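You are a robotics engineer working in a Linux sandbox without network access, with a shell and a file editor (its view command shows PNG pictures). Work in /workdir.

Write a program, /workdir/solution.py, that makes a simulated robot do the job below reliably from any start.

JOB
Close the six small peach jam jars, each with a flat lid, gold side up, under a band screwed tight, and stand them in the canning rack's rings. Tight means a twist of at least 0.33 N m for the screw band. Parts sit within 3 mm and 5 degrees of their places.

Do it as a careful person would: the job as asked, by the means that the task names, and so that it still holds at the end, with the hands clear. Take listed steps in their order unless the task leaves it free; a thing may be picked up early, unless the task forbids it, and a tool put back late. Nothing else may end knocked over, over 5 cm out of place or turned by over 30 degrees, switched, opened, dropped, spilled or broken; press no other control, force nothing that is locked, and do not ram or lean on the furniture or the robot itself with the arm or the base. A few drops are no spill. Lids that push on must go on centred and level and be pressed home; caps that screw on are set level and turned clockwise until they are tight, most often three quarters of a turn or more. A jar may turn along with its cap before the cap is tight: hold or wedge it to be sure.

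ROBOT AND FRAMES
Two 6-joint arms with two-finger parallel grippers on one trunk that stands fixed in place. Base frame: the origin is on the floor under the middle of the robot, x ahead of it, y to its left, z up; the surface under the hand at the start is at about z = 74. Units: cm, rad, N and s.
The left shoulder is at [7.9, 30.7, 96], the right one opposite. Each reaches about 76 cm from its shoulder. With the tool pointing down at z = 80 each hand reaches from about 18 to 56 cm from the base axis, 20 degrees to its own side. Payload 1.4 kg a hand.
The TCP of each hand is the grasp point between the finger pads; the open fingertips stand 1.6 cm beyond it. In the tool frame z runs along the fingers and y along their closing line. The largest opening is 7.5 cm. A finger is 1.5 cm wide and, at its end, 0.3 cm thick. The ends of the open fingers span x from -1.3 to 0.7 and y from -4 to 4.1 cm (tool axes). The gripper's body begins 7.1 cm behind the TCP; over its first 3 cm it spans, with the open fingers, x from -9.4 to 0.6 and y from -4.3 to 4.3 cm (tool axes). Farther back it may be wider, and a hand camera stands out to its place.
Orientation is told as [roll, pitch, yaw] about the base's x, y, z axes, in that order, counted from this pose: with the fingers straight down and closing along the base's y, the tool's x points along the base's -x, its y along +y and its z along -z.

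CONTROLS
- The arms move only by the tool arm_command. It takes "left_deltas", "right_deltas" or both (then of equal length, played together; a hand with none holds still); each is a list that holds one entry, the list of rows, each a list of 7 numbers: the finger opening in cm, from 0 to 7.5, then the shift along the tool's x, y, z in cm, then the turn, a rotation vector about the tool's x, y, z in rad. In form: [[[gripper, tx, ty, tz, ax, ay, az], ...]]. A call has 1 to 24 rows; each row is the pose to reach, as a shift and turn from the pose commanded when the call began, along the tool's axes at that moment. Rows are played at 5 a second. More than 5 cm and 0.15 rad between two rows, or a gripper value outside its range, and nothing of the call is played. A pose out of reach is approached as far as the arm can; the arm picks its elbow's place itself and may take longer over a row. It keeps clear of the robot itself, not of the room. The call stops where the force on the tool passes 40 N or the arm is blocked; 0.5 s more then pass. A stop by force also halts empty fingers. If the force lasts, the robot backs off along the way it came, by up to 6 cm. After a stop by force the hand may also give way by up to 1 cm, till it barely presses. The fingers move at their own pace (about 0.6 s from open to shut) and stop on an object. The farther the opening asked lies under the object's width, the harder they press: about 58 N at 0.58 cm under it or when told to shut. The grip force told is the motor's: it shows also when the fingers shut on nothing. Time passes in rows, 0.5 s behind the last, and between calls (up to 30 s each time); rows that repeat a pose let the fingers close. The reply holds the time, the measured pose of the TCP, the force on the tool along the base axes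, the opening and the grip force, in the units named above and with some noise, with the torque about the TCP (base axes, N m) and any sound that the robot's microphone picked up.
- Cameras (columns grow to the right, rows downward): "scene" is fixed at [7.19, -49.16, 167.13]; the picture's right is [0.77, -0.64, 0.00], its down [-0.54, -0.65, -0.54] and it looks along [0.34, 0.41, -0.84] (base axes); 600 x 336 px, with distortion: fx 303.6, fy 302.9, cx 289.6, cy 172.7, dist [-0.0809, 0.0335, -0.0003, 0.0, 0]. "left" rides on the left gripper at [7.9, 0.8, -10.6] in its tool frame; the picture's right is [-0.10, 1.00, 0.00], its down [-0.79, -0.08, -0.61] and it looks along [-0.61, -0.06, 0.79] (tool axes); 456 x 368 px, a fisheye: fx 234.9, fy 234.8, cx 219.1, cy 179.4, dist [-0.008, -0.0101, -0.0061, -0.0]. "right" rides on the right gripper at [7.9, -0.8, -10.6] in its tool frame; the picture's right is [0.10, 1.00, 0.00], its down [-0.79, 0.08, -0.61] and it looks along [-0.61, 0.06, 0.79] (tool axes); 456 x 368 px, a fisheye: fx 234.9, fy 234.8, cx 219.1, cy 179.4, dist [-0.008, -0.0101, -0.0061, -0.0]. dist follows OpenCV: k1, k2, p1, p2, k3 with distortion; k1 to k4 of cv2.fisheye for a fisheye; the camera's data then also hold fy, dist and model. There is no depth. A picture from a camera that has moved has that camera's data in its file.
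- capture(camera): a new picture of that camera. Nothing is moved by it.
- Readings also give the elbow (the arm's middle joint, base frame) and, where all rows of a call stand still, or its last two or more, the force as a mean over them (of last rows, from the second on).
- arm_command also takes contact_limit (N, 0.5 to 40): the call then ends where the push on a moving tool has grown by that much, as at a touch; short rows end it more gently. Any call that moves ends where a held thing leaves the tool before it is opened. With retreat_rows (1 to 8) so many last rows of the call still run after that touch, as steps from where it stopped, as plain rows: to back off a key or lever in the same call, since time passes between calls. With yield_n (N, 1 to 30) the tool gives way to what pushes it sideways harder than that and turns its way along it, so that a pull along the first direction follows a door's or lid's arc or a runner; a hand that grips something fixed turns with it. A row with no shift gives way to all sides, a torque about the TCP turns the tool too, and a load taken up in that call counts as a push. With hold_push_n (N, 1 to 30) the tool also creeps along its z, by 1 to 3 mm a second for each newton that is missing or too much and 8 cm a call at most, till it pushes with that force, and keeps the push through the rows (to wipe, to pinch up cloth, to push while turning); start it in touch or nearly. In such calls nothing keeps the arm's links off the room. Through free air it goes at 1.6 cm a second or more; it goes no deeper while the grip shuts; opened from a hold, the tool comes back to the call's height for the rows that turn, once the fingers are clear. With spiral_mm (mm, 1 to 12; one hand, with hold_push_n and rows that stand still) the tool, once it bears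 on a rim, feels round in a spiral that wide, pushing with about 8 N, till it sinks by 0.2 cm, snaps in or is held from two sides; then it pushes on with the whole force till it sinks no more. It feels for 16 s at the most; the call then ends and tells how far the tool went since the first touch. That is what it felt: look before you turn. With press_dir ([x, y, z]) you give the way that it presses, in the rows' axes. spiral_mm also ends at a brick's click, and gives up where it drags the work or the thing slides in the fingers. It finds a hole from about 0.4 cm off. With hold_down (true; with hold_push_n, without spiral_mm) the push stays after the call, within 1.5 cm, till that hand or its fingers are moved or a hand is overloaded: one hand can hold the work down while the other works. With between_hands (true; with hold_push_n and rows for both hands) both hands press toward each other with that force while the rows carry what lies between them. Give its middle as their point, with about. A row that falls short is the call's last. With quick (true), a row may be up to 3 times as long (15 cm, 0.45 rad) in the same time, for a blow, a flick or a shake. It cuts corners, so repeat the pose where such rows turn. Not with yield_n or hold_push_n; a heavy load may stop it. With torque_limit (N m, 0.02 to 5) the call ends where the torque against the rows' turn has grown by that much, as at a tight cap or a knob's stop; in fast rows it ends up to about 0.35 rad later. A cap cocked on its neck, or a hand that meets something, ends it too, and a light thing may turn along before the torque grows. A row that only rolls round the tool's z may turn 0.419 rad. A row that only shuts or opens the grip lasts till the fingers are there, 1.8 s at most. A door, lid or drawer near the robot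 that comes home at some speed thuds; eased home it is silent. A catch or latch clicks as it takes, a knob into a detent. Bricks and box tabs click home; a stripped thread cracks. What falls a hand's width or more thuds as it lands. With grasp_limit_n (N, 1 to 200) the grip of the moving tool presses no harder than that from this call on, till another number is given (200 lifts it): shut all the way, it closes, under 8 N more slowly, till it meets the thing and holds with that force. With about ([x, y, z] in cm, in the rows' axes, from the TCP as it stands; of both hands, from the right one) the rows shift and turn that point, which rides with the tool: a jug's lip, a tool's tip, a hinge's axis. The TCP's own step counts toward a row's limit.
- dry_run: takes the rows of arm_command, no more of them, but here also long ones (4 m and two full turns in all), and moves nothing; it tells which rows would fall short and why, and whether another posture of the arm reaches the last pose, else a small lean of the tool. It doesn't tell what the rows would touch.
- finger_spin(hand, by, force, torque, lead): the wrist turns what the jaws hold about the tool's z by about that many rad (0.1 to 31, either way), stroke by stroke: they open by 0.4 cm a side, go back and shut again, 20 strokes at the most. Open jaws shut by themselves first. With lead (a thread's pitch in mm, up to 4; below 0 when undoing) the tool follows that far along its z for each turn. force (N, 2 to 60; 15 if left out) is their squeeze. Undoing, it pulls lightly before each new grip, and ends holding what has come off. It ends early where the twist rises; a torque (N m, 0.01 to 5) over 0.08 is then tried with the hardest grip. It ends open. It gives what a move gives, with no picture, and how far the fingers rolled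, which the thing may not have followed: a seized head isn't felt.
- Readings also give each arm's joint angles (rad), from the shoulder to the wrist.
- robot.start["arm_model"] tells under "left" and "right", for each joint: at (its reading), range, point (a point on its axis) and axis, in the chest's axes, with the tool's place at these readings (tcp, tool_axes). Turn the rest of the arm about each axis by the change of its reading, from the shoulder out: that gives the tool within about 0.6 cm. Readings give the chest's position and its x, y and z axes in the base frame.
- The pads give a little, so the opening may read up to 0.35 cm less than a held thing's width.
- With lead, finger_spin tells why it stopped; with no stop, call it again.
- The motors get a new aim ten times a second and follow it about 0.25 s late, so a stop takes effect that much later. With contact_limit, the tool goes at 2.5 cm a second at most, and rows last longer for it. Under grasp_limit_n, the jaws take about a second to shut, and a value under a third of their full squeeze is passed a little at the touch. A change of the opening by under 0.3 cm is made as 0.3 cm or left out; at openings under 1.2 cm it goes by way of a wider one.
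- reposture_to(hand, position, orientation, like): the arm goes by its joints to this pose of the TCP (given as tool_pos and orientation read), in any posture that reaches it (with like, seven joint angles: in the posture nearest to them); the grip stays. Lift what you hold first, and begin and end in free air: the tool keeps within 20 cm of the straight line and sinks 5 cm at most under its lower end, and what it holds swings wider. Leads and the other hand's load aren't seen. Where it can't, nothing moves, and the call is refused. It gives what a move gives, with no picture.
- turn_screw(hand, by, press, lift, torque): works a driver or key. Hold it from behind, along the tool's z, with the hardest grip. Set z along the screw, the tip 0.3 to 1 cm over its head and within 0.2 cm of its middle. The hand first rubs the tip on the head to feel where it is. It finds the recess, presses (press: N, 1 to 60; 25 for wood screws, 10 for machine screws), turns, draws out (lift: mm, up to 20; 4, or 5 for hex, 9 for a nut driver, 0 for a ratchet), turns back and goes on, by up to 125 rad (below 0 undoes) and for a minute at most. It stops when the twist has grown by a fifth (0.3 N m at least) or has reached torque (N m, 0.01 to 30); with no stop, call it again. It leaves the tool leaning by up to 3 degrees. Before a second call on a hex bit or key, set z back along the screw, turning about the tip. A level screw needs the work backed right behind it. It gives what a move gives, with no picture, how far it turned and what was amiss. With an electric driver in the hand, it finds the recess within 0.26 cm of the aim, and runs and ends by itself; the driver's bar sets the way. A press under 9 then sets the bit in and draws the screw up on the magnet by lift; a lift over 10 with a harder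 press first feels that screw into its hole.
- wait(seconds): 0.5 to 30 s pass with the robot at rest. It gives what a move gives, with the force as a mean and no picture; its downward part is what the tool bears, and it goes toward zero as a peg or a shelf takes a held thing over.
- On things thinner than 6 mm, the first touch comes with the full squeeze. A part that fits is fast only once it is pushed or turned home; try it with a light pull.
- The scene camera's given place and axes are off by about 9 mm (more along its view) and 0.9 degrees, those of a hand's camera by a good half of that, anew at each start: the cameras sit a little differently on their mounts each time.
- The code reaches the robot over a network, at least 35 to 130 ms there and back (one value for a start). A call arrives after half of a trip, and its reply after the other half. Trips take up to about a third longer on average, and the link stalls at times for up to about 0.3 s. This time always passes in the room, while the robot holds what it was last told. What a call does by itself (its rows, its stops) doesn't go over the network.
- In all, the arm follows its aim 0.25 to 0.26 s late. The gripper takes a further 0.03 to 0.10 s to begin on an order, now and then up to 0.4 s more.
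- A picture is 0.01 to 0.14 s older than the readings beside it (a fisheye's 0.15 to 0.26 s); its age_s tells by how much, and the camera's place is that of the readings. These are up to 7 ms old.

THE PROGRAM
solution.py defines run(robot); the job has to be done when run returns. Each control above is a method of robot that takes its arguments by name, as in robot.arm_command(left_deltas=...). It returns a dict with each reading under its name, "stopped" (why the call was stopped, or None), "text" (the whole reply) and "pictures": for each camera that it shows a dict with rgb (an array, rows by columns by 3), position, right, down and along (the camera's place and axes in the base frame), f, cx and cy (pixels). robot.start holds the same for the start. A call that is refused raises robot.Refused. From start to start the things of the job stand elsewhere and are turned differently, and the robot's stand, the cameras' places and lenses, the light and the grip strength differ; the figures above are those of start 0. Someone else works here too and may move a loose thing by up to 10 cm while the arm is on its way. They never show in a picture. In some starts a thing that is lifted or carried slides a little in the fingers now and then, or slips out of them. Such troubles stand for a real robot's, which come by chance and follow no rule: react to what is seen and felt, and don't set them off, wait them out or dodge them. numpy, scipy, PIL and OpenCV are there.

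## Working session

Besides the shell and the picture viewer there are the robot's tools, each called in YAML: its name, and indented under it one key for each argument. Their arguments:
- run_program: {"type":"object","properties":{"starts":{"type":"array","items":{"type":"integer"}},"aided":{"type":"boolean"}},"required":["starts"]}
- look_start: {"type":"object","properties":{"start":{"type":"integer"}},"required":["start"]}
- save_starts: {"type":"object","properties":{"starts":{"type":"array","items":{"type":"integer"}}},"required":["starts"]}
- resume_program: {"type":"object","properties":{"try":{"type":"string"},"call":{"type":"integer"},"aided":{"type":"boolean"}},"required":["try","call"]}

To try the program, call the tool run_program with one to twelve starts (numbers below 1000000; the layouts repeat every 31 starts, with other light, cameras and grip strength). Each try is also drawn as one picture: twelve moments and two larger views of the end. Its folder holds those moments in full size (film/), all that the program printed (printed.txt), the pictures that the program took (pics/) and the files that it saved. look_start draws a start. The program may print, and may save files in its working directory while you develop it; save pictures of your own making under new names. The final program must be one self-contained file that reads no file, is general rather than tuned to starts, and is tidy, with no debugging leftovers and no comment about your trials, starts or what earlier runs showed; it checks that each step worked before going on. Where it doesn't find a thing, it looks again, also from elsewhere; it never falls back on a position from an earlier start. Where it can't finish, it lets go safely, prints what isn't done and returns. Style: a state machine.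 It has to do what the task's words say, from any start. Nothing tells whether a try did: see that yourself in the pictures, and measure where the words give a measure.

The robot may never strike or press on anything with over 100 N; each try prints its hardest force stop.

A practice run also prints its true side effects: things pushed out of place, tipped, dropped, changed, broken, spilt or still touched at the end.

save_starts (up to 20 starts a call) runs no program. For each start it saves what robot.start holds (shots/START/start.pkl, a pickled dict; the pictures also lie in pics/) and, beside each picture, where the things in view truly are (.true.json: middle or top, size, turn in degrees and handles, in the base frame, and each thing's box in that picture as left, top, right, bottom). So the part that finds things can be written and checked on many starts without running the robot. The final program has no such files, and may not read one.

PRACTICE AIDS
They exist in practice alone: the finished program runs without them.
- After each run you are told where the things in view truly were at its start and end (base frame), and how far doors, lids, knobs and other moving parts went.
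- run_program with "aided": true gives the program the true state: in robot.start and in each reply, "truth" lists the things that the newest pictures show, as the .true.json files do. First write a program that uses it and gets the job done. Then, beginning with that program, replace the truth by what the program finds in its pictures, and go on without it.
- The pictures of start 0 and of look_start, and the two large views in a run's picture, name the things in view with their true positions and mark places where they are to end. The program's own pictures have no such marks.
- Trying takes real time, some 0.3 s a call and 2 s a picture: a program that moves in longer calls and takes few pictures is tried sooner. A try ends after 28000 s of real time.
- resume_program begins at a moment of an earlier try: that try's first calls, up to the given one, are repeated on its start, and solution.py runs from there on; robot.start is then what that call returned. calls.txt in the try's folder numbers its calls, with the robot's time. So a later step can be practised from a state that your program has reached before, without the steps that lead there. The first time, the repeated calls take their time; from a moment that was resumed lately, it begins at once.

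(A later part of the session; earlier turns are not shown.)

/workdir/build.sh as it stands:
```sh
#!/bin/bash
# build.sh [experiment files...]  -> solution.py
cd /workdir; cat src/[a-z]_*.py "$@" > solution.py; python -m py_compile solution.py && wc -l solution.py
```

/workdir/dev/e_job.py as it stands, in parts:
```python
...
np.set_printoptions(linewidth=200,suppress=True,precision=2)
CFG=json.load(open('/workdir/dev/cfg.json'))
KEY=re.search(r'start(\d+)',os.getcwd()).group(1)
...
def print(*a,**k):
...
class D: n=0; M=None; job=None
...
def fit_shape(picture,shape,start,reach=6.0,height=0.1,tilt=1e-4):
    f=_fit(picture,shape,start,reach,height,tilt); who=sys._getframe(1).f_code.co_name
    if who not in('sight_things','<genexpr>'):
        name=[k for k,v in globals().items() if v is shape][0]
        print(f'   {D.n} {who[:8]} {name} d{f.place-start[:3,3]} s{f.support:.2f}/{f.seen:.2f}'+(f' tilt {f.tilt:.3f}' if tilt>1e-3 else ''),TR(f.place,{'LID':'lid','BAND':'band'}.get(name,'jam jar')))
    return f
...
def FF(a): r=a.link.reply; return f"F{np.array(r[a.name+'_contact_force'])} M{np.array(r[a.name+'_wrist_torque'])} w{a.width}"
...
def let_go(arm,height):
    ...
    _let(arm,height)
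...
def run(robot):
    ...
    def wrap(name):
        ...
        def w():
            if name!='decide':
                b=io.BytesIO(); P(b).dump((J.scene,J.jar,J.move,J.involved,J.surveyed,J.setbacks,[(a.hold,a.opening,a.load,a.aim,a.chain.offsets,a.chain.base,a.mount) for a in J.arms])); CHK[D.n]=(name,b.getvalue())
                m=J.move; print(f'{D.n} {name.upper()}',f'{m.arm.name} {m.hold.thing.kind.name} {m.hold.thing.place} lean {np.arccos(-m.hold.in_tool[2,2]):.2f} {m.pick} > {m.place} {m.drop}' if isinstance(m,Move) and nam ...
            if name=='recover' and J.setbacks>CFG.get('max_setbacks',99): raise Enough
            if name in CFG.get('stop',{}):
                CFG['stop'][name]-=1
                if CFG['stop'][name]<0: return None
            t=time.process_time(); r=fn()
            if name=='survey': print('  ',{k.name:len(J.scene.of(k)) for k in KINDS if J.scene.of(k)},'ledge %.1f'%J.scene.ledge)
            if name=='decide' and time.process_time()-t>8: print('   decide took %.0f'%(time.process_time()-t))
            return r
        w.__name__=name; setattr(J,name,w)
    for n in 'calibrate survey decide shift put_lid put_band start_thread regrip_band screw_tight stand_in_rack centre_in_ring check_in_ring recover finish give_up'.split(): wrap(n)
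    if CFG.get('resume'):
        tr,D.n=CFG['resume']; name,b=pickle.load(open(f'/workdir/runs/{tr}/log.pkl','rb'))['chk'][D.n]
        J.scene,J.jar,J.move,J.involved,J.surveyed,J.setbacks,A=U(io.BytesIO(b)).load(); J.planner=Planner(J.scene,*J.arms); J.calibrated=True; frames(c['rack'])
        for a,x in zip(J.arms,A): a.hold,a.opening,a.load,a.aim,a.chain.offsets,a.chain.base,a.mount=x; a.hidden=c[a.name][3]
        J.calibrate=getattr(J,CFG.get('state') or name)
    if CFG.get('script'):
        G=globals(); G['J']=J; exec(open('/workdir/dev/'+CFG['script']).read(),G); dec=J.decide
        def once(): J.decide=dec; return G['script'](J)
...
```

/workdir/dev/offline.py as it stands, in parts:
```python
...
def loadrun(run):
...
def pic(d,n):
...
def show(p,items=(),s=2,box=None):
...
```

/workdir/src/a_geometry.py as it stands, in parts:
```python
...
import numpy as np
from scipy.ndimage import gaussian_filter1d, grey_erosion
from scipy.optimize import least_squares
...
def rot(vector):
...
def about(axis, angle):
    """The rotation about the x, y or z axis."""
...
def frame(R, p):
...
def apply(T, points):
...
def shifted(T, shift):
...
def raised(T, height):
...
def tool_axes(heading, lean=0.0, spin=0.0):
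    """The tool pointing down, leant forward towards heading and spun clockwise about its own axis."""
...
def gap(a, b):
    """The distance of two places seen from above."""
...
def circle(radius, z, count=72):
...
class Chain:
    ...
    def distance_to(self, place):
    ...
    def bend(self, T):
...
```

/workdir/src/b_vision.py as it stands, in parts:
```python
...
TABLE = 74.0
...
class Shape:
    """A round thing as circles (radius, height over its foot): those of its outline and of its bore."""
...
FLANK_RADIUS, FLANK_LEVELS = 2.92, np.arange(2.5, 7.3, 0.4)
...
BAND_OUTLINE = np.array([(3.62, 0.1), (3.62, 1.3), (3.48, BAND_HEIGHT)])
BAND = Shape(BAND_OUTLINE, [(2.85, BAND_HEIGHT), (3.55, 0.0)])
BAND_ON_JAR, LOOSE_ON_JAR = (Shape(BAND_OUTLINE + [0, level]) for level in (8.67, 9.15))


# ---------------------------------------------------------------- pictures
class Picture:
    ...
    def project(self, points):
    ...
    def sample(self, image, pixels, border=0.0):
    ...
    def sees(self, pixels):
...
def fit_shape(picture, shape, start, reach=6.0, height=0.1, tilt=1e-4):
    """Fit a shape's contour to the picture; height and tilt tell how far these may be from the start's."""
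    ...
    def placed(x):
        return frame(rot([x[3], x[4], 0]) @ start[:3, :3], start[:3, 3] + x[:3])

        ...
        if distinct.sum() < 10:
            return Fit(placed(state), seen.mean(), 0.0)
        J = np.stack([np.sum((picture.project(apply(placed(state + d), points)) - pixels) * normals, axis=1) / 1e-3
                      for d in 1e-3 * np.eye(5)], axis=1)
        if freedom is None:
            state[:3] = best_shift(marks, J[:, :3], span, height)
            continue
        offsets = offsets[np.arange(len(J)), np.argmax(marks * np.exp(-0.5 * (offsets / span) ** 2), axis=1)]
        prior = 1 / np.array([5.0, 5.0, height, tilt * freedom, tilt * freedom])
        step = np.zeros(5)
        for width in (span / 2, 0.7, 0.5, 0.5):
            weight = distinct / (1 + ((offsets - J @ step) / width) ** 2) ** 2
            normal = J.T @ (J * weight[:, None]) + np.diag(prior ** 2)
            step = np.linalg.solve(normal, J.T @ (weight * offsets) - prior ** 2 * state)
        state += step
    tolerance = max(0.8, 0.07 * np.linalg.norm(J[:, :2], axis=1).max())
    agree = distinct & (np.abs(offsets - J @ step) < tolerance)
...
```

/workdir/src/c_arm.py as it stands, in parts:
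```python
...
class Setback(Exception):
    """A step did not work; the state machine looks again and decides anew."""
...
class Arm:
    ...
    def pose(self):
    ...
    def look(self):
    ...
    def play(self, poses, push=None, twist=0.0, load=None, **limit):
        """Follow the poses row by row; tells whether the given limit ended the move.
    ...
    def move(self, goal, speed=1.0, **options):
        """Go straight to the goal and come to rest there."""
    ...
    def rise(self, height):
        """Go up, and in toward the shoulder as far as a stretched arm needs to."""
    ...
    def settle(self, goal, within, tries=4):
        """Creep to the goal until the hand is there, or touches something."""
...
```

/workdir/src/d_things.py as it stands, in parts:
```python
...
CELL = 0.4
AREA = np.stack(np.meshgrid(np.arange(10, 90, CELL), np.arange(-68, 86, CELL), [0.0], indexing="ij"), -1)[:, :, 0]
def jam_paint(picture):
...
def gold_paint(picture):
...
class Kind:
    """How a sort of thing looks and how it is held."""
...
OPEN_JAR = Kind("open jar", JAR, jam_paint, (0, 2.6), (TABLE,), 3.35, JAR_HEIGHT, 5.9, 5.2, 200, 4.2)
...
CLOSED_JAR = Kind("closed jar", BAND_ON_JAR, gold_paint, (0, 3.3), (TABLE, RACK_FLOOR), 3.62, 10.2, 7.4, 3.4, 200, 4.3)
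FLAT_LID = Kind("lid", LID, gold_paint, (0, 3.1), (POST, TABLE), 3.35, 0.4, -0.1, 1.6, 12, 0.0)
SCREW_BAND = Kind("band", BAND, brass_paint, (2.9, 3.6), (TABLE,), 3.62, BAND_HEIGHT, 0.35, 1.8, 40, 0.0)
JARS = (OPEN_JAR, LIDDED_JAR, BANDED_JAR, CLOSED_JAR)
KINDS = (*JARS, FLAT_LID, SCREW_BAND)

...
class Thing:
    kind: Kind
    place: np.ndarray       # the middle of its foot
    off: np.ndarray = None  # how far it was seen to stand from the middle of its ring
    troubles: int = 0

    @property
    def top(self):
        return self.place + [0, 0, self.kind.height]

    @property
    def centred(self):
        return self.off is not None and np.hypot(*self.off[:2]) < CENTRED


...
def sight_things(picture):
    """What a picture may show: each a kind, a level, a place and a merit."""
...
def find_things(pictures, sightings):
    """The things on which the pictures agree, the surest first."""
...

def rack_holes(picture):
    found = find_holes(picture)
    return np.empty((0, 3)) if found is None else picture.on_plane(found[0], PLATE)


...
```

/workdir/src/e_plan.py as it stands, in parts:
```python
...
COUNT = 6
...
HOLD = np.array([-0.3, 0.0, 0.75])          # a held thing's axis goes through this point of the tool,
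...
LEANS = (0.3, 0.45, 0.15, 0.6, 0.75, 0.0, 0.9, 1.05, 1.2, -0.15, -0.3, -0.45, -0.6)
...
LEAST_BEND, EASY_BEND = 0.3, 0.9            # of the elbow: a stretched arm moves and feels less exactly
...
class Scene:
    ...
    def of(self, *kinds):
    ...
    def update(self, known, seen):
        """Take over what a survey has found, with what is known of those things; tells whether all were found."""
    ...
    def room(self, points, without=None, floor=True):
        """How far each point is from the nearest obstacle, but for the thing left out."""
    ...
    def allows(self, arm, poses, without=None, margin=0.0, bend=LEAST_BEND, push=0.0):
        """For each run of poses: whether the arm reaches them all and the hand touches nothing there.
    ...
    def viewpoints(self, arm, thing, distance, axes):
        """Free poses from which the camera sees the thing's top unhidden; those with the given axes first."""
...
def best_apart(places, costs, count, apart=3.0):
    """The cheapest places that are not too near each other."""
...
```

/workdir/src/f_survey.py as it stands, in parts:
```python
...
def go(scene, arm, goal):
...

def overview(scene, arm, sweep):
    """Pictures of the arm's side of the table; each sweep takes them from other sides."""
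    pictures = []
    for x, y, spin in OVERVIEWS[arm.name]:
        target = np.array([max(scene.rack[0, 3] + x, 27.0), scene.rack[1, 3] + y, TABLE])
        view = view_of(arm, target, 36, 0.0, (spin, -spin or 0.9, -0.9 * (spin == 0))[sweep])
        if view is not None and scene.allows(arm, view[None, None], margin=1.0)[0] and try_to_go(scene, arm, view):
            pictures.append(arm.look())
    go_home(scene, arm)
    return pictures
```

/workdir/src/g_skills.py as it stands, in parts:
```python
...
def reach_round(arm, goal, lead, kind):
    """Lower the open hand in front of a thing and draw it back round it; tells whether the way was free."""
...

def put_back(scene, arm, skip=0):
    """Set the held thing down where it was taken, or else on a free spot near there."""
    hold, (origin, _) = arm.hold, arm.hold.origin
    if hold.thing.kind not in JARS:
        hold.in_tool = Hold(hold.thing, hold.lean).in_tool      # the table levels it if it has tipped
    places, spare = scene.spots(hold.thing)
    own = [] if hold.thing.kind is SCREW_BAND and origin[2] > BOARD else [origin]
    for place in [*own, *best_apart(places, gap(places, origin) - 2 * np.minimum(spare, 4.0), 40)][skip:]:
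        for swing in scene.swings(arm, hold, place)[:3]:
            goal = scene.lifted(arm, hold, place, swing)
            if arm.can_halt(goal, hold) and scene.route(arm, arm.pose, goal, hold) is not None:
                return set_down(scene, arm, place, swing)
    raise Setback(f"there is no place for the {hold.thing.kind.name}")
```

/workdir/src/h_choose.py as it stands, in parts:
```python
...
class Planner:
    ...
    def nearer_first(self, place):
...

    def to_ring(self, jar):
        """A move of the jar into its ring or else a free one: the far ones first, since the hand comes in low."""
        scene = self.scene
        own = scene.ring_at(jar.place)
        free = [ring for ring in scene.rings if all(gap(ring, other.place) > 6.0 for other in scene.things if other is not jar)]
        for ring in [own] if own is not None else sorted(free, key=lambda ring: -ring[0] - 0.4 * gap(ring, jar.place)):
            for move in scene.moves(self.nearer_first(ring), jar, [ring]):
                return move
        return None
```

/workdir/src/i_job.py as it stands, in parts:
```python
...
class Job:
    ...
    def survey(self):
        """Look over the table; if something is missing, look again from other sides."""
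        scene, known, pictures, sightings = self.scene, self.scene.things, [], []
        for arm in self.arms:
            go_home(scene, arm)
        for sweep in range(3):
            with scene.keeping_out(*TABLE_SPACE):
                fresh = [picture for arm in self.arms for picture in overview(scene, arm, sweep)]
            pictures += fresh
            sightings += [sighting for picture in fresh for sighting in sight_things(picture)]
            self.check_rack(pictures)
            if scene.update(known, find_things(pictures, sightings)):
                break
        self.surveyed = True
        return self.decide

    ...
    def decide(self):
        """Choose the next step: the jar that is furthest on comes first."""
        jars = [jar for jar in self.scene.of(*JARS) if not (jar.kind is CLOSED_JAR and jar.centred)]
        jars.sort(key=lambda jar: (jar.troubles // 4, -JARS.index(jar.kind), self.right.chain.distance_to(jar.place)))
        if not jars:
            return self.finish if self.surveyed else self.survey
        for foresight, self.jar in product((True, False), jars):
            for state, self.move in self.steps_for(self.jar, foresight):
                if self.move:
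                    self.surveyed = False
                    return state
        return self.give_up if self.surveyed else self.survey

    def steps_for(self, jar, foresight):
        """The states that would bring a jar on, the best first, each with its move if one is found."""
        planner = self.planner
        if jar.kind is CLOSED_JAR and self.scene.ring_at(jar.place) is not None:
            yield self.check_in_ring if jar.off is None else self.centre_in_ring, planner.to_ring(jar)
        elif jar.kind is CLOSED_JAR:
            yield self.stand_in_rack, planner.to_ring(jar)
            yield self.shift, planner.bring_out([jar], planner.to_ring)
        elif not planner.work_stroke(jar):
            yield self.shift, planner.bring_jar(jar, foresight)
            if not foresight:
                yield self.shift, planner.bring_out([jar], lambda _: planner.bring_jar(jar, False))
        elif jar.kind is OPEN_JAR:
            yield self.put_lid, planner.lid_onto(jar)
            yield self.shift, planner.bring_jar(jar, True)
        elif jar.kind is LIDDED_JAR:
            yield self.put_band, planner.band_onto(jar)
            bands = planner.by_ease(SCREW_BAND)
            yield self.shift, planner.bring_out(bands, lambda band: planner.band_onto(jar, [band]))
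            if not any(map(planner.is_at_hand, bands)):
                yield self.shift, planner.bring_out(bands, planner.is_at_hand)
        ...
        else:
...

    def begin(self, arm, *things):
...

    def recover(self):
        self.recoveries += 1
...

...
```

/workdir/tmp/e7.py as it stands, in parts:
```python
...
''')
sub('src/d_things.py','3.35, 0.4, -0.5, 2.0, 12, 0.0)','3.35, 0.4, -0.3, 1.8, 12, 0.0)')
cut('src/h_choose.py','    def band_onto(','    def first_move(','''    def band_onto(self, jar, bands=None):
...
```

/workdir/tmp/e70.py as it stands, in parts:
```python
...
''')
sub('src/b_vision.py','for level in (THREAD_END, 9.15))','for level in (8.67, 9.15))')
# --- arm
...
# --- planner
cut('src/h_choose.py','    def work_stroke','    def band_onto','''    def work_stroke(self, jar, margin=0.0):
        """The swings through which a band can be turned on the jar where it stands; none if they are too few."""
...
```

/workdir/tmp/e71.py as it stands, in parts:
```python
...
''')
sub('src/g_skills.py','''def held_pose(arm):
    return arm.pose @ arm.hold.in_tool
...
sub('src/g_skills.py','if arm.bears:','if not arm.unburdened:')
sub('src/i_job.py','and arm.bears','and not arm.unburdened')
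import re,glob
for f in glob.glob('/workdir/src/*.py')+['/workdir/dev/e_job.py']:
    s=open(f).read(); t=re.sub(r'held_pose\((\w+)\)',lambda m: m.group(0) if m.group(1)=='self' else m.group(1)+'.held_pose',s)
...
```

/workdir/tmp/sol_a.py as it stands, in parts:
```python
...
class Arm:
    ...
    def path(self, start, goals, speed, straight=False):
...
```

View /workdir/tmp/a.png

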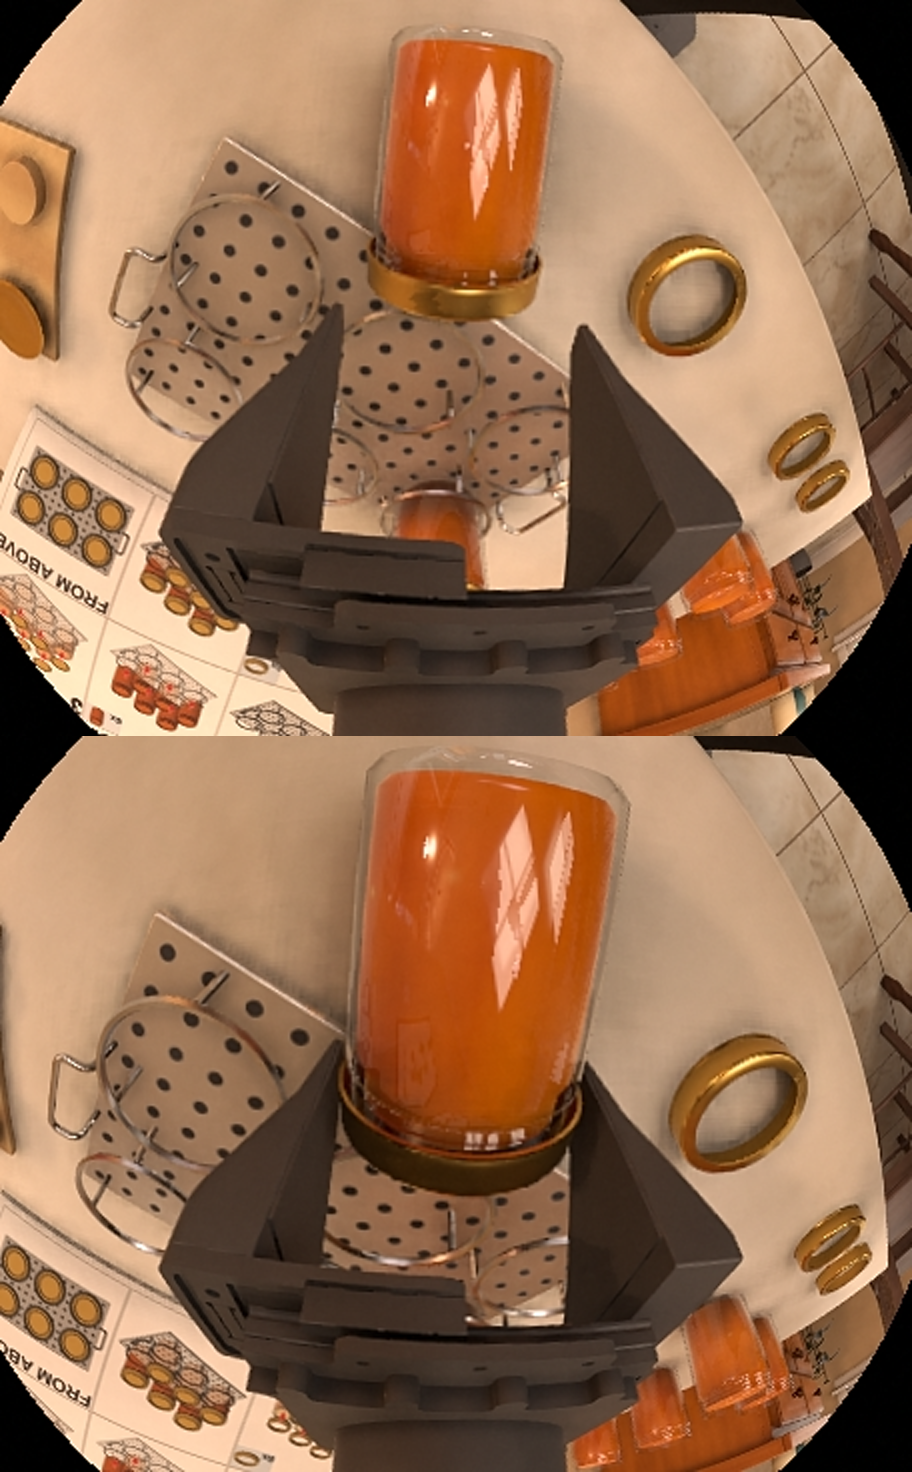

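```bash
cd /workdir && cat tmp/ed.py && sed -n 200,206p src/b_vision.py && python3 - <<'E'
import sys; sys.path.insert(0,'tmp')
def sub(f,a,b):
    s=open(f).read(); assert s.count(a)==1,(f,a,s.count(a)); open(f,'w').write(s.replace(a,b))
sub('src/b_vision.py','''for level in (8.67, 9.15))
''','''for level in (8.67, 9.15))
JAR_ON_SIDE = Shape([(FLANK_RADIUS, 0.6), (FLANK_RADIUS, 7.6), *(BAND_OUTLINE + [0, 8.67])])
''')
sub('src/b_vision.py','frame(rot([x[3], x[4], 0]) @ start[:3, :3], start[:3, 3] + x[:3])','frame(start[:3, :3] @ rot([x[3], x[4], 0]), start[:3, 3] + x[:3])')
sub('src/b_vision.py','np.array([5.0, 5.0, height, tilt * freedom, tilt * freedom])','np.r_[5.0, 5.0, height, np.full(2, freedom) * tilt]')
sub('src/d_things.py','''JARS = (OPEN_JAR,''','''FALLEN_JAR = Kind("fallen jar", JAR_ON_SIDE, jam_paint, (0, 2.6), (), 5.6, 7.3, 0.0, 6.5, 8, 2.2)
JARS = (OPEN_JAR,''')
sub('src/d_things.py','''    troubles: int = 0
''','''    troubles: int = 0
    heading: float = 0.0    # the way that a fallen jar's top points
''')
sub('src/d_things.py','''def rack_holes(picture):''','''def fit_fallen(picture, place, headings):
    """How well a jar on its side fits the picture near this place, at about one of these headings, and that jar."""
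    fits = []
    for heading in headings:
        R = about("z", heading) @ about("y", np.pi / 2 - 0.06)
        start = frame(R, place + 3.4 * Z - 4.9 * R[:, 2])
        fits.append(fit_shape(picture, JAR_ON_SIDE, start, reach=12.0, height=0.1, tilt=np.array([0.2, 0.01])))
    fit = max(fits, key=lambda fit: fit.support)
    middle, axis = apply(fit.pose, 4.9 * Z), fit.pose[:3, 2]
    return fit.support * fit.seen, Thing(FALLEN_JAR, np.r_[middle[:2], TABLE], heading=np.arctan2(axis[1], axis[0]))


def find_fallen(pictures, things):
    """A jar that lies on its side among these things, or None: the pictures agree on jam where no jar stands."""
    points, votes, views = AREA + (TABLE + 3.4) * Z, 0.0, 0.0
    for picture in pictures:
        pixels = picture.project(points)
        seen = picture.sees(pixels) & (gap(points, picture.pose[:3, 3]) < 1.5 * (picture.pose[2, 3] - TABLE))
        votes, views = votes + seen * picture.sample(jam_paint(picture), pixels), views + seen
    jam = gaussian_filter(votes / (views + 0.3), 2.0 / CELL)
    for thing in things:
        jam[gap(points, thing.place) < 6.0] = 0.0
    for place in best_apart(AREA[jam > 0.4] + TABLE * Z, -jam[jam > 0.4], 3, apart=6.0):
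        shown = [picture for picture in pictures if picture.sees(picture.project(place + circle(5.0, 3.4, 8))).all()]
        shown.sort(key=lambda picture: gap(picture.pose[:3, 3], place))
        fits = [fit_fallen(picture, place, np.arange(0, 2 * np.pi, 0.25)) for picture in shown[:3]]
        merit, jar = max(fits, key=lambda fit: fit[0], default=(0.0, None))
        if merit > 0.6:
            return jar
    return None


def rack_holes(picture):''')
E
head -20 src/a_geometry.py | grep import; sed -i 's/from scipy.ndimage import gaussian_filter1d/from scipy.ndimage import gaussian_filter, gaussian_filter1d/' src/a_geometry.py
cat > tmp/fall.py <<'E'
import sys; sys.path.insert(0,'/workdir/dev'); from offline import *
run=sys.argv[1]; d=loadrun(run); a,b=map(int,sys.argv[2:4])
P=[pic(d,p[0]) for p in d['pics'] if a<=p[0]<=b and p[2]=='overview']
S=[s for p in P for s in sight_things(p)]; T=find_things(P,S); print(len(P),[(t.kind.name,t.place[:2].round(1)) for t in T if t.kind in JARS])
import offline
ff=offline.fit_fallen
def f2(p,place,h):
    r=ff(p,place,h); print('  ',p.n,place,'%.2f'%r[0],r[1].place,'%.2f'%r[1].heading); return r
offline.fit_fallen=f2
t=time.process_time(); j=find_fallen(P,T); print(j and (j.place,j.heading),time.process_time()-t)
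for p in P:
    for t in p.truth:
        if 'jam jar' in t['name'] and t['tilt']>30:
            l=min([t for t in p.truth if 'lid' in t['name']],key=lambda l:np.linalg.norm(np.subtract(l['centre'],t['centre'])))
            c,l=apply(d['M'],t['centre']),apply(d['M'],l['centre']); print('true',p.n,c,np.arctan2(*(l-c)[1::-1]).round(2)); sys.exit()
E
python3 tmp/fall.py 029_start12 413 452; grep -n "SURVEY" runs/027_start3/trace.txt | head
```

```text
def sub(path,a,b):
    path='/workdir/'+path; s=open(path).read(); assert s.count(a)==1,(path,a,s.count(a)); open(path,'w').write(s.replace(a,b))
def cut(path,a,b,new):
    path='/workdir/'+path; s=open(path).read(); assert s.count(a)==1,(path,a,s.count(a)); i=s.index(a); j=s.index(b,i+1) if b else len(s); open(path,'w').write(s[:i]+new+s[j:])
            normal = J.T @ (J * weight[:, None]) + np.diag(prior ** 2)
            step = np.linalg.solve(normal, J.T @ (weight * offsets) - prior ** 2 * state)
        state += step
    tolerance = max(0.8, 0.07 * np.linalg.norm(J[:, :2], axis=1).max())
    agree = distinct & (np.abs(offsets - J @ step) < tolerance)
    return Fit(placed(state), seen.mean(), agree.sum() / max(seen.sum(), 1))

import time
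from contextlib import contextmanager, suppress
from dataclasses import dataclass
from itertools import islice, product
import cv2
import numpy as np
from scipy.ndimage import gaussian_filter1d, grey_erosion
from scipy.optimize import least_squares
from scipy.spatial import cKDTree
from scipy.spatial.transform import Rotation
18 [('open jar', array([41.6, 31.4])), ('open jar', array([41.5, 42.4])), ('open jar', array([54.2, 43. ])), ('open jar', array([66.2, 48.1])), ('closed jar', array([53. ,  9.1]))]
   429 [50.8 69.6 74. ] 0.36 [49.21 69.12 74.  ] 1.43
   431 [50.8 69.6 74. ] 0.00 [50.8 69.6 74. ] 0.00
   415 [50.8 69.6 74. ] 0.09 [49.32 72.34 74.  ] 0.64
   429 [54.4 74.4 74. ] 0.22 [51.88 74.96 74.  ] 3.03
   431 [54.4 74.4 74. ] 0.00 [54.4 74.4 74. ] 0.00
   415 [54.4 74.4 74. ] 0.11 [52.82 75.16 74.  ] -2.17
   415 [56.8 80.  74. ] 0.15 [58.02 77.58 74.  ] -2.77
None 3.1790283660000007
true 415 [33.91 -6.09 77.3 ] 0.89
3:48 SURVEY 
28:149 SURVEY 
174:634 SURVEY 
188:763 SURVEY 
202:890 SURVEY 
216:1016 SURVEY 
409:1729 SURVEY 
```

```bash
cd /workdir && cat > tmp/fall2.py <<'E'
import sys; sys.path.insert(0,'/workdir/dev'); from offline import *
out=[]
for run,a,b in (('029_start12',413,452),('027_start3',634,680)):
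    d=loadrun(run); P=[pic(d,p[0]) for p in d['pics'] if a<=p[0]<=b and p[2]=='overview'][:15]
    points, votes, views = AREA + (TABLE + 3.4) * Z, 0.0, 0.0
    for picture in P:
        pixels = picture.project(points)
        seen = picture.sees(pixels) & (gap(points, picture.pose[:3, 3]) < 1.5 * (picture.pose[2, 3] - TABLE))
        votes, views = votes + seen * picture.sample(jam_paint(picture), pixels), views + seen
    out.append(np.hstack([votes/(views+.3),gaussian_filter(votes / (views + 0.3), 2.0 / CELL),views/10])[::-1])
cv2.imwrite('tmp/a.png',np.clip(np.vstack(out)*255,0,255))
E
python3 tmp/fall2.py
```

```text
[ WARN:0@1.459] global loadsave.cpp:1063 imwrite_ Unsupported depth image for selected encoder is fallbacked to CV_8U.
```

View /workdir/tmp/a.png

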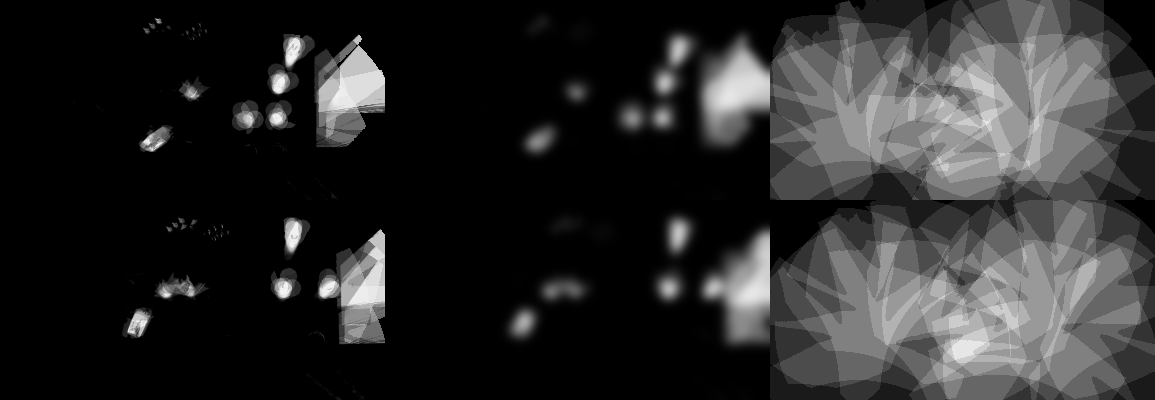

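```bash
cd /workdir && python3 - <<'E'
import sys; sys.path.insert(0,'tmp'); from ed import *
cut('src/d_things.py','    jam = gaussian_filter(votes','        shown = [','''    jam = votes / (views + 0.3)
    blobs = gaussian_filter(jam, 2.0 / CELL) - gaussian_filter(jam, 5.0 / CELL)
    peaks = (blobs > 0.15) & (blobs >= cv2.dilate(blobs, np.ones((9, 9), np.uint8)))
    for place in AREA[peaks][np.argsort(-blobs[peaks])] + TABLE * Z:
        if any(gap(place, thing.place) < 6.0 for thing in things if thing.kind in JARS):
            continue
''')
E
python3 tmp/fall.py 029_start12 413 452;  python3 tmp/fall.py 027_start3 634 675
```

```text
18 [('open jar', array([41.6, 31.4])), ('open jar', array([41.5, 42.4])), ('open jar', array([54.2, 43. ])), ('open jar', array([66.2, 48.1])), ('closed jar', array([53. ,  9.1]))]
   440 [32.8 -7.6 74. ] 0.52 [33.85 -5.98 74.  ] -2.24
   438 [32.8 -7.6 74. ] 0.62 [33.6  -5.69 74.  ] 0.90
   415 [32.8 -7.6 74. ] 0.58 [33.13 -5.74 74.  ] 0.96
(array([33.6 , -5.69, 74.  ]), np.float64(0.8980484955703512)) 2.184716538
true 415 [33.91 -6.09 77.3 ] 0.89
19 [('open jar', array([52.3, 45.2])), ('open jar', array([52.3, 61. ])), ('open jar', array([71.9, 48.5])), ('closed jar', array([53.7,  7.8])), ('jar with a lid', array([53.6, -1.9]))]
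   659 [ 41.2 -12.4  74. ] 0.63 [ 39.62 -12.99  74.  ] 0.38
   661 [ 41.2 -12.4  74. ] 0.62 [ 39.8  -13.26  74.  ] 0.45
   657 [ 41.2 -12.4  74. ] 0.77 [ 39.97 -12.91  74.  ] 0.39
(array([ 39.97, -12.91,  74.  ]), np.float64(0.3853558636019184)) 2.3000778220000004
true 636 [ 39.78 -13.29  77.4 ] 0.43
```

```bash
cd /workdir && cat > tmp/fall3.py <<'E'
import sys; sys.path.insert(0,'/workdir/dev'); from offline import *
import offline
out=[]
for run,n,c,h in (('036_start12',410,[33.13,-5.88,74],0.61),('036_start12',406,[33.13,-5.88,74],0.61),('029_start12',440,[33.91,-6.09,74],.89),('029_start12',438,[33.91,-6.09,74],.89),('027_start3',659,[39.78,-13.29,74],.43),('027_start3',657,[39.78,-13.29,74],.43)):
    d=loadrun(run); p=pic(d,n); c=np.array(c,float)
    R = about("z", h) @ about("y", np.pi / 2 - 0.06); start = frame(R, c + 3.4 * Z - 4.9 * R[:, 2])
    f=fit_shape(p, JAR_ON_SIDE, start, reach=12.0, height=0.1, tilt=np.array([0.2, 0.01]))
    print(n,f.support,f.seen,apply(f.pose,4.9*Z)-c,np.arctan2(f.pose[1,2],f.pose[0,2])-h)
    s=2 if run[:3]=='036' else 4; im=show(p,[(JAR_ON_SIDE,f.pose)],s); out.append(cv2.getRectSubPix(im,(380,380),((p.project(c+3.4*Z)+.5)*s).tolist()))
cv2.imwrite('tmp/a.png',np.vstack([np.hstack(out[:3]),np.hstack(out[3:])]))
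E
python3 tmp/fall3.py
```

```text
410 0.6686746987951807 1.0 [ 0.02 -0.17  3.47] 0.020475533668651624
406 0.5895953757225434 1.0 [-0.01  0.01  3.4 ] 0.02023227737855804
440 0.6781609195402298 1.0 [-0.11  0.07  3.36] 0.009735660729270457
438 0.7413793103448276 1.0 [-0.22  0.37  3.33] -0.032724756466292804
659 0.5885714285714285 1.0 [-0.1   0.16  3.33] 0.0034113886232987056
657 0.7714285714285715 1.0 [0.19 0.37 3.33] -0.051633580566803616
```

View /workdir/tmp/a.png

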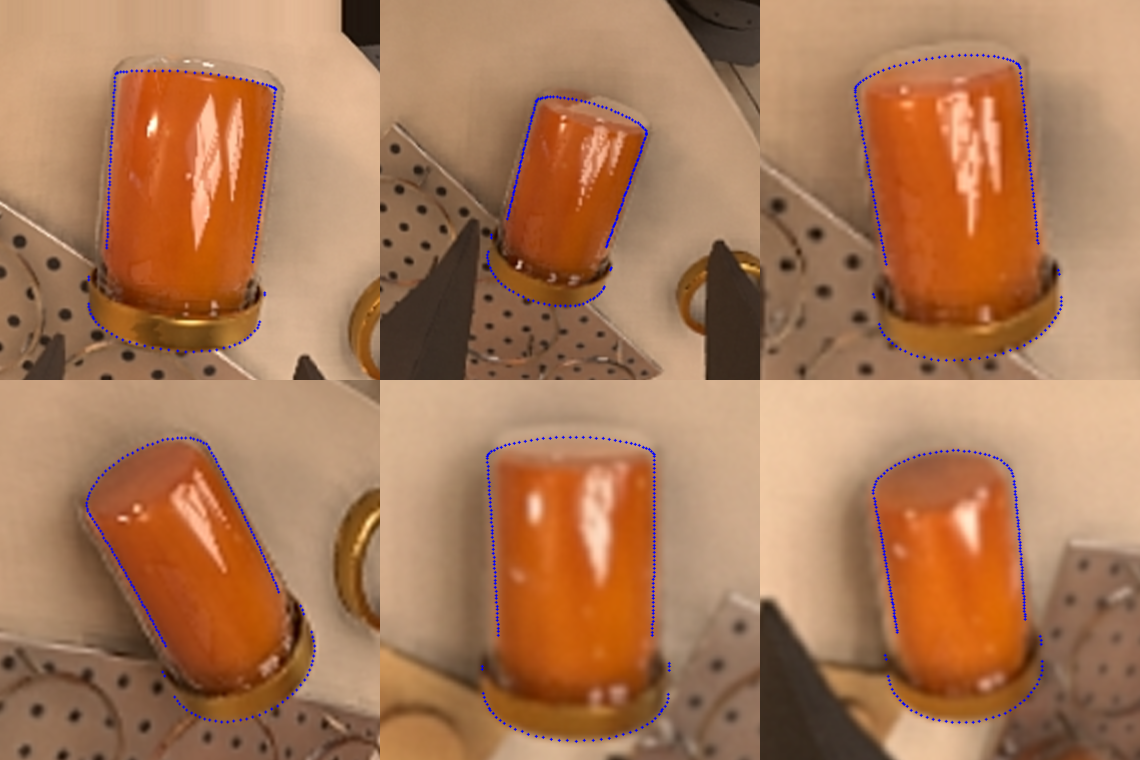

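```bash
cd /workdir && python3 - <<'E'
import sys; sys.path.insert(0,'tmp'); from ed import *
sub('src/d_things.py','(), 5.6, 7.3, 0.0, 6.5, 8, 2.2)','(), 5.6, 7.3, 3.0, 6.5, 8, 2.0)')
cut('src/d_things.py','def fit_fallen(','def find_fallen(','''def fit_fallen(picture, place, heading):
    """How well a jar on its side, about at this place and heading, fits the picture, and that jar."""
    R = about("z", heading) @ about("y", np.pi / 2 - 0.06)
    fit = fit_shape(picture, JAR_ON_SIDE, frame(R, place + 3.4 * Z - 4.9 * R[:, 2]), 12.0, tilt=np.array([0.2, 0.01]))
    band, foot = (picture.project(apply(fit.pose, circle(3.5, z, 24)) + Z)[8:17] for z in (9.4, 1.0))
    gold = picture.sample(gold_paint(picture), band).mean() - picture.sample(gold_paint(picture), foot).mean()
    middle, axis = apply(fit.pose, 4.9 * Z), fit.pose[:3, 2]
    jar = Thing(FALLEN_JAR, np.r_[middle[:2], TABLE], heading=np.arctan2(axis[1], axis[0]))
    return fit.support * min(1.0, 2 * fit.seen) + 0.3 * gold, jar


''')
sub('src/d_things.py',' + Z)[8:17]',')[8:17]')
sub('src/d_things.py','''        fits = [fit_fallen(picture, place, np.arange(0, 2 * np.pi, 0.25)) for picture in shown[:3]]
        merit, jar = max(fits, key=lambda fit: fit[0], default=(0.0, None))
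        if merit > 0.6:
''','''        fits = [fit_fallen(picture, place, heading) for picture in shown[:3] for heading in np.arange(0, 6.2, 0.25)]
        fits = [fit_fallen(picture, jar.place, jar.heading)
                for _, jar in sorted(fits, key=lambda fit: -fit[0])[:6] for picture in shown[:3]]
        merit, jar = max(fits, key=lambda fit: fit[0], default=(0.0, None))
        if merit > 0.65:
''')
sub('src/g_skills.py','def put_back(','''def rising_poses(jar, turn, lean, drag):
    """The tool's poses that take a fallen jar by its band and swing it up over the edge of its foot."""
    along, angles = about("z", jar.heading)[:, 0], np.linspace(0.05, np.pi / 2, 24)
    arc = (9.4 + 3.35j) * np.exp(1j * angles) - 4.9 + drag * np.minimum((angles - angles[0]) / 0.8, 1.0)
    R = tool_axes(jar.heading + turn, lean)
    return frame(R, jar.place + np.outer(arc.real, along) + np.outer(arc.imag, Z) - R @ HOLD)


def stand_up(scene, arm, jar, grip):
    """Stand a fallen jar on its foot. The grip is light, so that the jar can pivot between the pads."""
    def look_from(view):
        go(scene, arm, view)
        arm.settle(view, [0.3, 0.15, 0.3])
        merit, seen = fit_fallen(arm.look(), jar.place, jar.heading)
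        if merit < 0.4:
            raise Setback("the fallen jar is not where it was")
        jar.place, jar.heading = seen.place, seen.heading

    look_from(next(scene.viewpoints(arm, jar, 22.0, [rising_poses(jar, *grip)[0, :3, :3]]), None))
    look_from(raised(rising_poses(jar, *grip)[0], jar.kind.hover))
    poses = rising_poses(jar, *grip)
    if not reach_round(arm, poses[0], np.zeros(3), jar.kind):
        raise Setback(f"the {arm.name} hand has met something")
    arm.grip(0.0, jar.kind.squeeze)
    for part, load in zip(np.split(poses, 6), np.linspace(jar.kind.weight, 0.0, 6)):
        if arm.width < 5.5:
            raise Setback(f"the {arm.name} hand does not hold the fallen jar")
        arm.play([*part, part[-1]], load=load)
    scene.things.remove(jar)
    let_go(arm, 4.0)


def put_back(''')
sub('src/h_choose.py','    def to_ring(self','''    def to_foot(self, jar):
        """An arm and a grip that can stand a fallen jar up, if need be dragging its foot into the open, or None."""
        scene, options = self.scene, []
        for drag, lean, turn in product((0.0, 2.5, 5.0, 7.5), LEANS, (0.0, np.pi)):
            poses = rising_poses(jar, turn, lean, drag)
            place = apply(poses[-1], HOLD)
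            spare = min(scene.room(place - np.outer([0, 9], Z), jar, floor=False).min() - 3.6, place[0] - scene.front)
            way = np.vstack([raised(poses[0], [jar.kind.hover, 3.0]), poses[::3], raised(poses[-1], [0.0, 4.0])])
            for arm in self.nearer_first(jar.place):
                if scene.allows(arm, way[None], jar)[0]:
                    stretch = np.maximum(EASY_BEND - arm.chain.bend(way), 0).max()
                    cost = abs(lean) + 0.1 * drag + 0.1 * turn + 2.5 * stretch + 2 * max(0.5 - spare, 0)
                    options.append((cost, arm, (turn, lean, drag)))
        return min(options, key=lambda option: option[0])[1:] if options else None

    def to_ring(self''')
sub('src/i_job.py','''            if scene.update(known, find_things(pictures, sightings)):
                break
''','''            complete = scene.update(known, find_things(pictures, sightings))
            fallen = find_fallen(pictures, scene.things) if len(scene.of(*JARS)) < COUNT else None
            if fallen:
                scene.things = [thing for thing in scene.things if gap(thing.place, fallen.place) > 6.0] + [fallen]
            if complete or fallen:
                break
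''')
sub('src/i_job.py','''        if not jars:
''','''        jars = self.scene.of(FALLEN_JAR) + jars
        if not jars:
''')
sub('src/i_job.py','''        if jar.kind is CLOSED_JAR and self.scene.ring_at''','''        if jar.kind is FALLEN_JAR:
            yield self.raise_jar, planner.to_foot(jar)
        elif jar.kind is CLOSED_JAR and self.scene.ring_at''')
sub('src/i_job.py','''    def recover(self):''','''    def raise_jar(self):
        arm, grip = self.move
        self.begin(arm, self.jar)
        stand_up(self.scene, arm, self.jar, grip)
        return self.survey

    def recover(self):''')
sub('src/d_things.py','KINDS = (*JARS, FLAT_LID, SCREW_BAND)','KINDS = (*JARS, FLAT_LID, SCREW_BAND, FALLEN_JAR)')
sub('dev/e_job.py','check_in_ring recover','check_in_ring raise_jar recover')
sub('dev/e_job.py',"{k.name:len(J.scene.of(k)) for k in KINDS if J.scene.of(k)},","{k.name:len(J.scene.of(k)) for k in KINDS if J.scene.of(k)},[(t.place,t.heading) for t in J.scene.of(FALLEN_JAR)],")
sub('dev/e_job.py',"if name=='recover' and","if name=='raise_jar': print('  ',J.move[0].name,J.move[1])\n            if name=='recover' and")
sub('dev/e_job.py',"if who not in('sight_things','<genexpr>'):","if who not in('sight_things','<genexpr>') and sys._getframe(2).f_code.co_name not in('<listcomp>','find_fallen'):")
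E
grep -n "def circle" -A4 src/a_geometry.py; sed -i 's/^def f2(p,place,h):/def f2(p,place,h):\n    r=ff(p,place,h)\n    if r[0]>.6: print("  ",p.n,"%.2f"%r[0],r[1].place,"%.2f"%r[1].heading)\n    return r\ndef f3(p,place,h):/' tmp/fall.py; python3 tmp/fall.py 029_start12 413 452 | tail -8;  python3 tmp/fall.py 027_start3 634 675 | tail -8
```

```text
87:def circle(radius, z, count=72):
88-    a = np.arange(count) * 2 * np.pi / count
89-    return np.c_[radius * np.cos(a), radius * np.sin(a), np.full(count, z)]
90-
91-
   438 0.71 [33.76 -5.83 74.  ] 0.76
   440 0.80 [33.84 -5.98 74.  ] 0.84
   438 0.97 [33.7  -5.73 74.  ] 0.85
   415 0.64 [33.9  -6.43 74.  ] 0.79
   440 0.68 [33.86 -6.13 74.  ] 0.79
   438 0.63 [33.96 -6.04 74.  ] 0.75
(array([33.7 , -5.73, 74.  ]), np.float64(0.8512928102568912)) 2.6749532169999997
true 415 [33.91 -6.09 77.3 ] 0.89
   659 0.85 [ 39.68 -13.13  74.  ] 0.43
   661 0.91 [ 39.8  -13.26  74.  ] 0.45
   657 1.02 [ 39.97 -12.92  74.  ] 0.38
   659 0.87 [ 39.62 -12.99  74.  ] 0.38
   661 0.79 [ 39.66 -13.14  74.  ] 0.39
   657 1.03 [ 39.97 -12.92  74.  ] 0.38
(array([ 39.97, -12.92,  74.  ]), np.float64(0.379803516232262)) 3.224205982
true 636 [ 39.78 -13.29  77.4 ] 0.43
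```

```bash
cd /workdir && cat > dev/s_erect.py <<'E'
def script(J):
    sc=J.scene; jar=J.jar; V=CFG.get('v',{})
    def truth(a,place):
        a.look(); T=a.link.reply['truth']
        t=min([t for t in T if 'jam jar' in t['name']],key=lambda t:gap(apply(D.M,t['centre']),place)); print('x:',apply(D.M,t['centre']),t['tilt'],FF(a))
    if V.get('open'): jar=min(sc.of(OPEN_JAR),key=lambda t:J.left.chain.distance_to(t.place))
    for p in V['topple']:
        u=np.array([np.cos(p),np.sin(p),0])
        ways=[(a,shifted(frame(tool_axes(p+k*np.pi/2,0.0),jar.place+9.8*Z),np.outer(np.linspace(-6,3.5,5),u))) for k in range(4) for a in J.planner.nearer_first(jar.place)]
        ways=[(a,w) for a,w in ways if sc.allows(a,w[None],jar)[0]]
        if not ways: print('x: no way',p); continue
        a,w=ways[0]; J.begin(a); go(sc,a,raised(w[0],6)); a.grip(0.0); a.move(w[0]); a.move(w[-1]); a.rise(4.0); let_go(a,2.0); truth(a,jar.place)
        old=jar.place; state=J.recover
        while state.__name__ in('recover','survey','decide','raise_jar'):
            try: state=state()
            except Setback as e: print('x:',e); state=J.recover
        jar=min(sc.of(*JARS),key=lambda t:gap(t.place,old)); print('x: now',jar.kind.name,jar.place,state.__name__)
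        if gap(jar.place,old)>15: break
E
echo '{"resume":["029_start12",398],"state":"decide","script":"s_erect.py","max_setbacks":0,"v":{"topple":[0.8,-0.2,-1.5,1.7,0.3]}}' > dev/cfg.json; ./build.sh dev/e_job.py
```

```text
2340 solution.py
```

resume_program:
  try: "029_start12"
  call: 398
  aided: true

```text
start 12: the program ran to its end; ended at 882 s after 86 calls; force stops 0; side effects: none; picture: runs/037_start12/film.png
truly, at the start (base frame, cm): canning rack middle [48.3, -0.9, 75.6], turned -89.0 degrees; small peach jam jar middle [66.5, 47.6, 78.9], turned -141.0 degrees; flat jam lid middle [48.8, -26.5, 76.0], turned -171.0 degrees; small peach jam jar middle [28.1, 20.6, 78.9], turned -124.0 degrees; flat jam lid middle [50.4, -36.3, 76.0], turned -171.0 degrees; small peach jam jar middle [63.5, 2.7, 78.9], turned -105.0 degrees; flat jam lid middle [52.0, -46.2, 76.0], turned -171.0 degrees; small peach jam jar middle [54.6, 42.7, 78.9], turned -172.0 degrees; flat jam lid middle [58.7, -24.9, 76.0], turned -171.0 degrees; small peach jam jar middle [41.9, 31.2, 78.9], turned -93.0 degrees; flat jam lid middle [60.3, -34.7, 76.0], turned -171.0 degrees; small peach jam jar middle [42.0, 42.1, 78.9], turned 74.0 degrees; flat jam lid middle [61.9, -44.6, 76.0], turned -171.0 degrees; screw band middle [29.9, -14.7, 74.8], turned 69.0 degrees; screw band middle [29.7, 31.4, 74.8], turned -107.0 degrees; screw band middle [34.6, -32.4, 74.8], turned -157.0 degrees
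truly, at the end (base frame, cm): canning rack middle [48.3, -0.9, 75.6], turned -89.0 degrees; small peach jam jar middle [66.5, 47.6, 78.9], turned -141.0 degrees; flat jam lid middle [53.0, 9.1, 84.3], turned 163.0 degrees; small peach jam jar middle [52.9, 9.0, 79.4], turned 127.0 degrees; flat jam lid middle [42.8, -6.3, 81.5], turned 114.0 degrees; small peach jam jar middle [38.6, -5.7, 79.0], turned 172.0 degrees; flat jam lid middle [52.0, -46.2, 76.0], turned -171.0 degrees; small peach jam jar middle [54.6, 42.7, 78.9], turned -172.0 degrees; flat jam lid middle [58.7, -24.9, 76.0], turned -171.0 degrees; small peach jam jar middle [41.9, 31.2, 78.9], turned -93.0 degrees; flat jam lid middle [60.3, -34.7, 76.0], turned -171.0 degrees; small peach jam jar middle [42.0, 42.1, 78.9], turned 74.0 degrees; flat jam lid middle [61.9, -44.6, 76.0], turned -171.0 degrees; screw band middle [52.9, 9.0, 83.9], turned 137.0 degrees; screw band middle [29.7, 31.4, 74.8], turned -107.0 degrees; screw band middle [42.5, -6.2, 81.4], turned -106.0 degrees
406 x: [32.92 -5.08 78.9 ] 0 F[-0.4 -0.3  0.1] M[-0.02 -0.01 -0.02] w7.5
441 x: now closed jar [32.85 -4.94 74.  ] stand_in_rack
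449 x: [38.53 -5.53 79.  ] 59 F[ 0.   0.4 -0.4] M[ 0.02 -0.02 -0.02] w7.47
484 x: now closed jar [53.01  9.   74.55] shift
484 calls 484 setbacks 0 cpu 9
```

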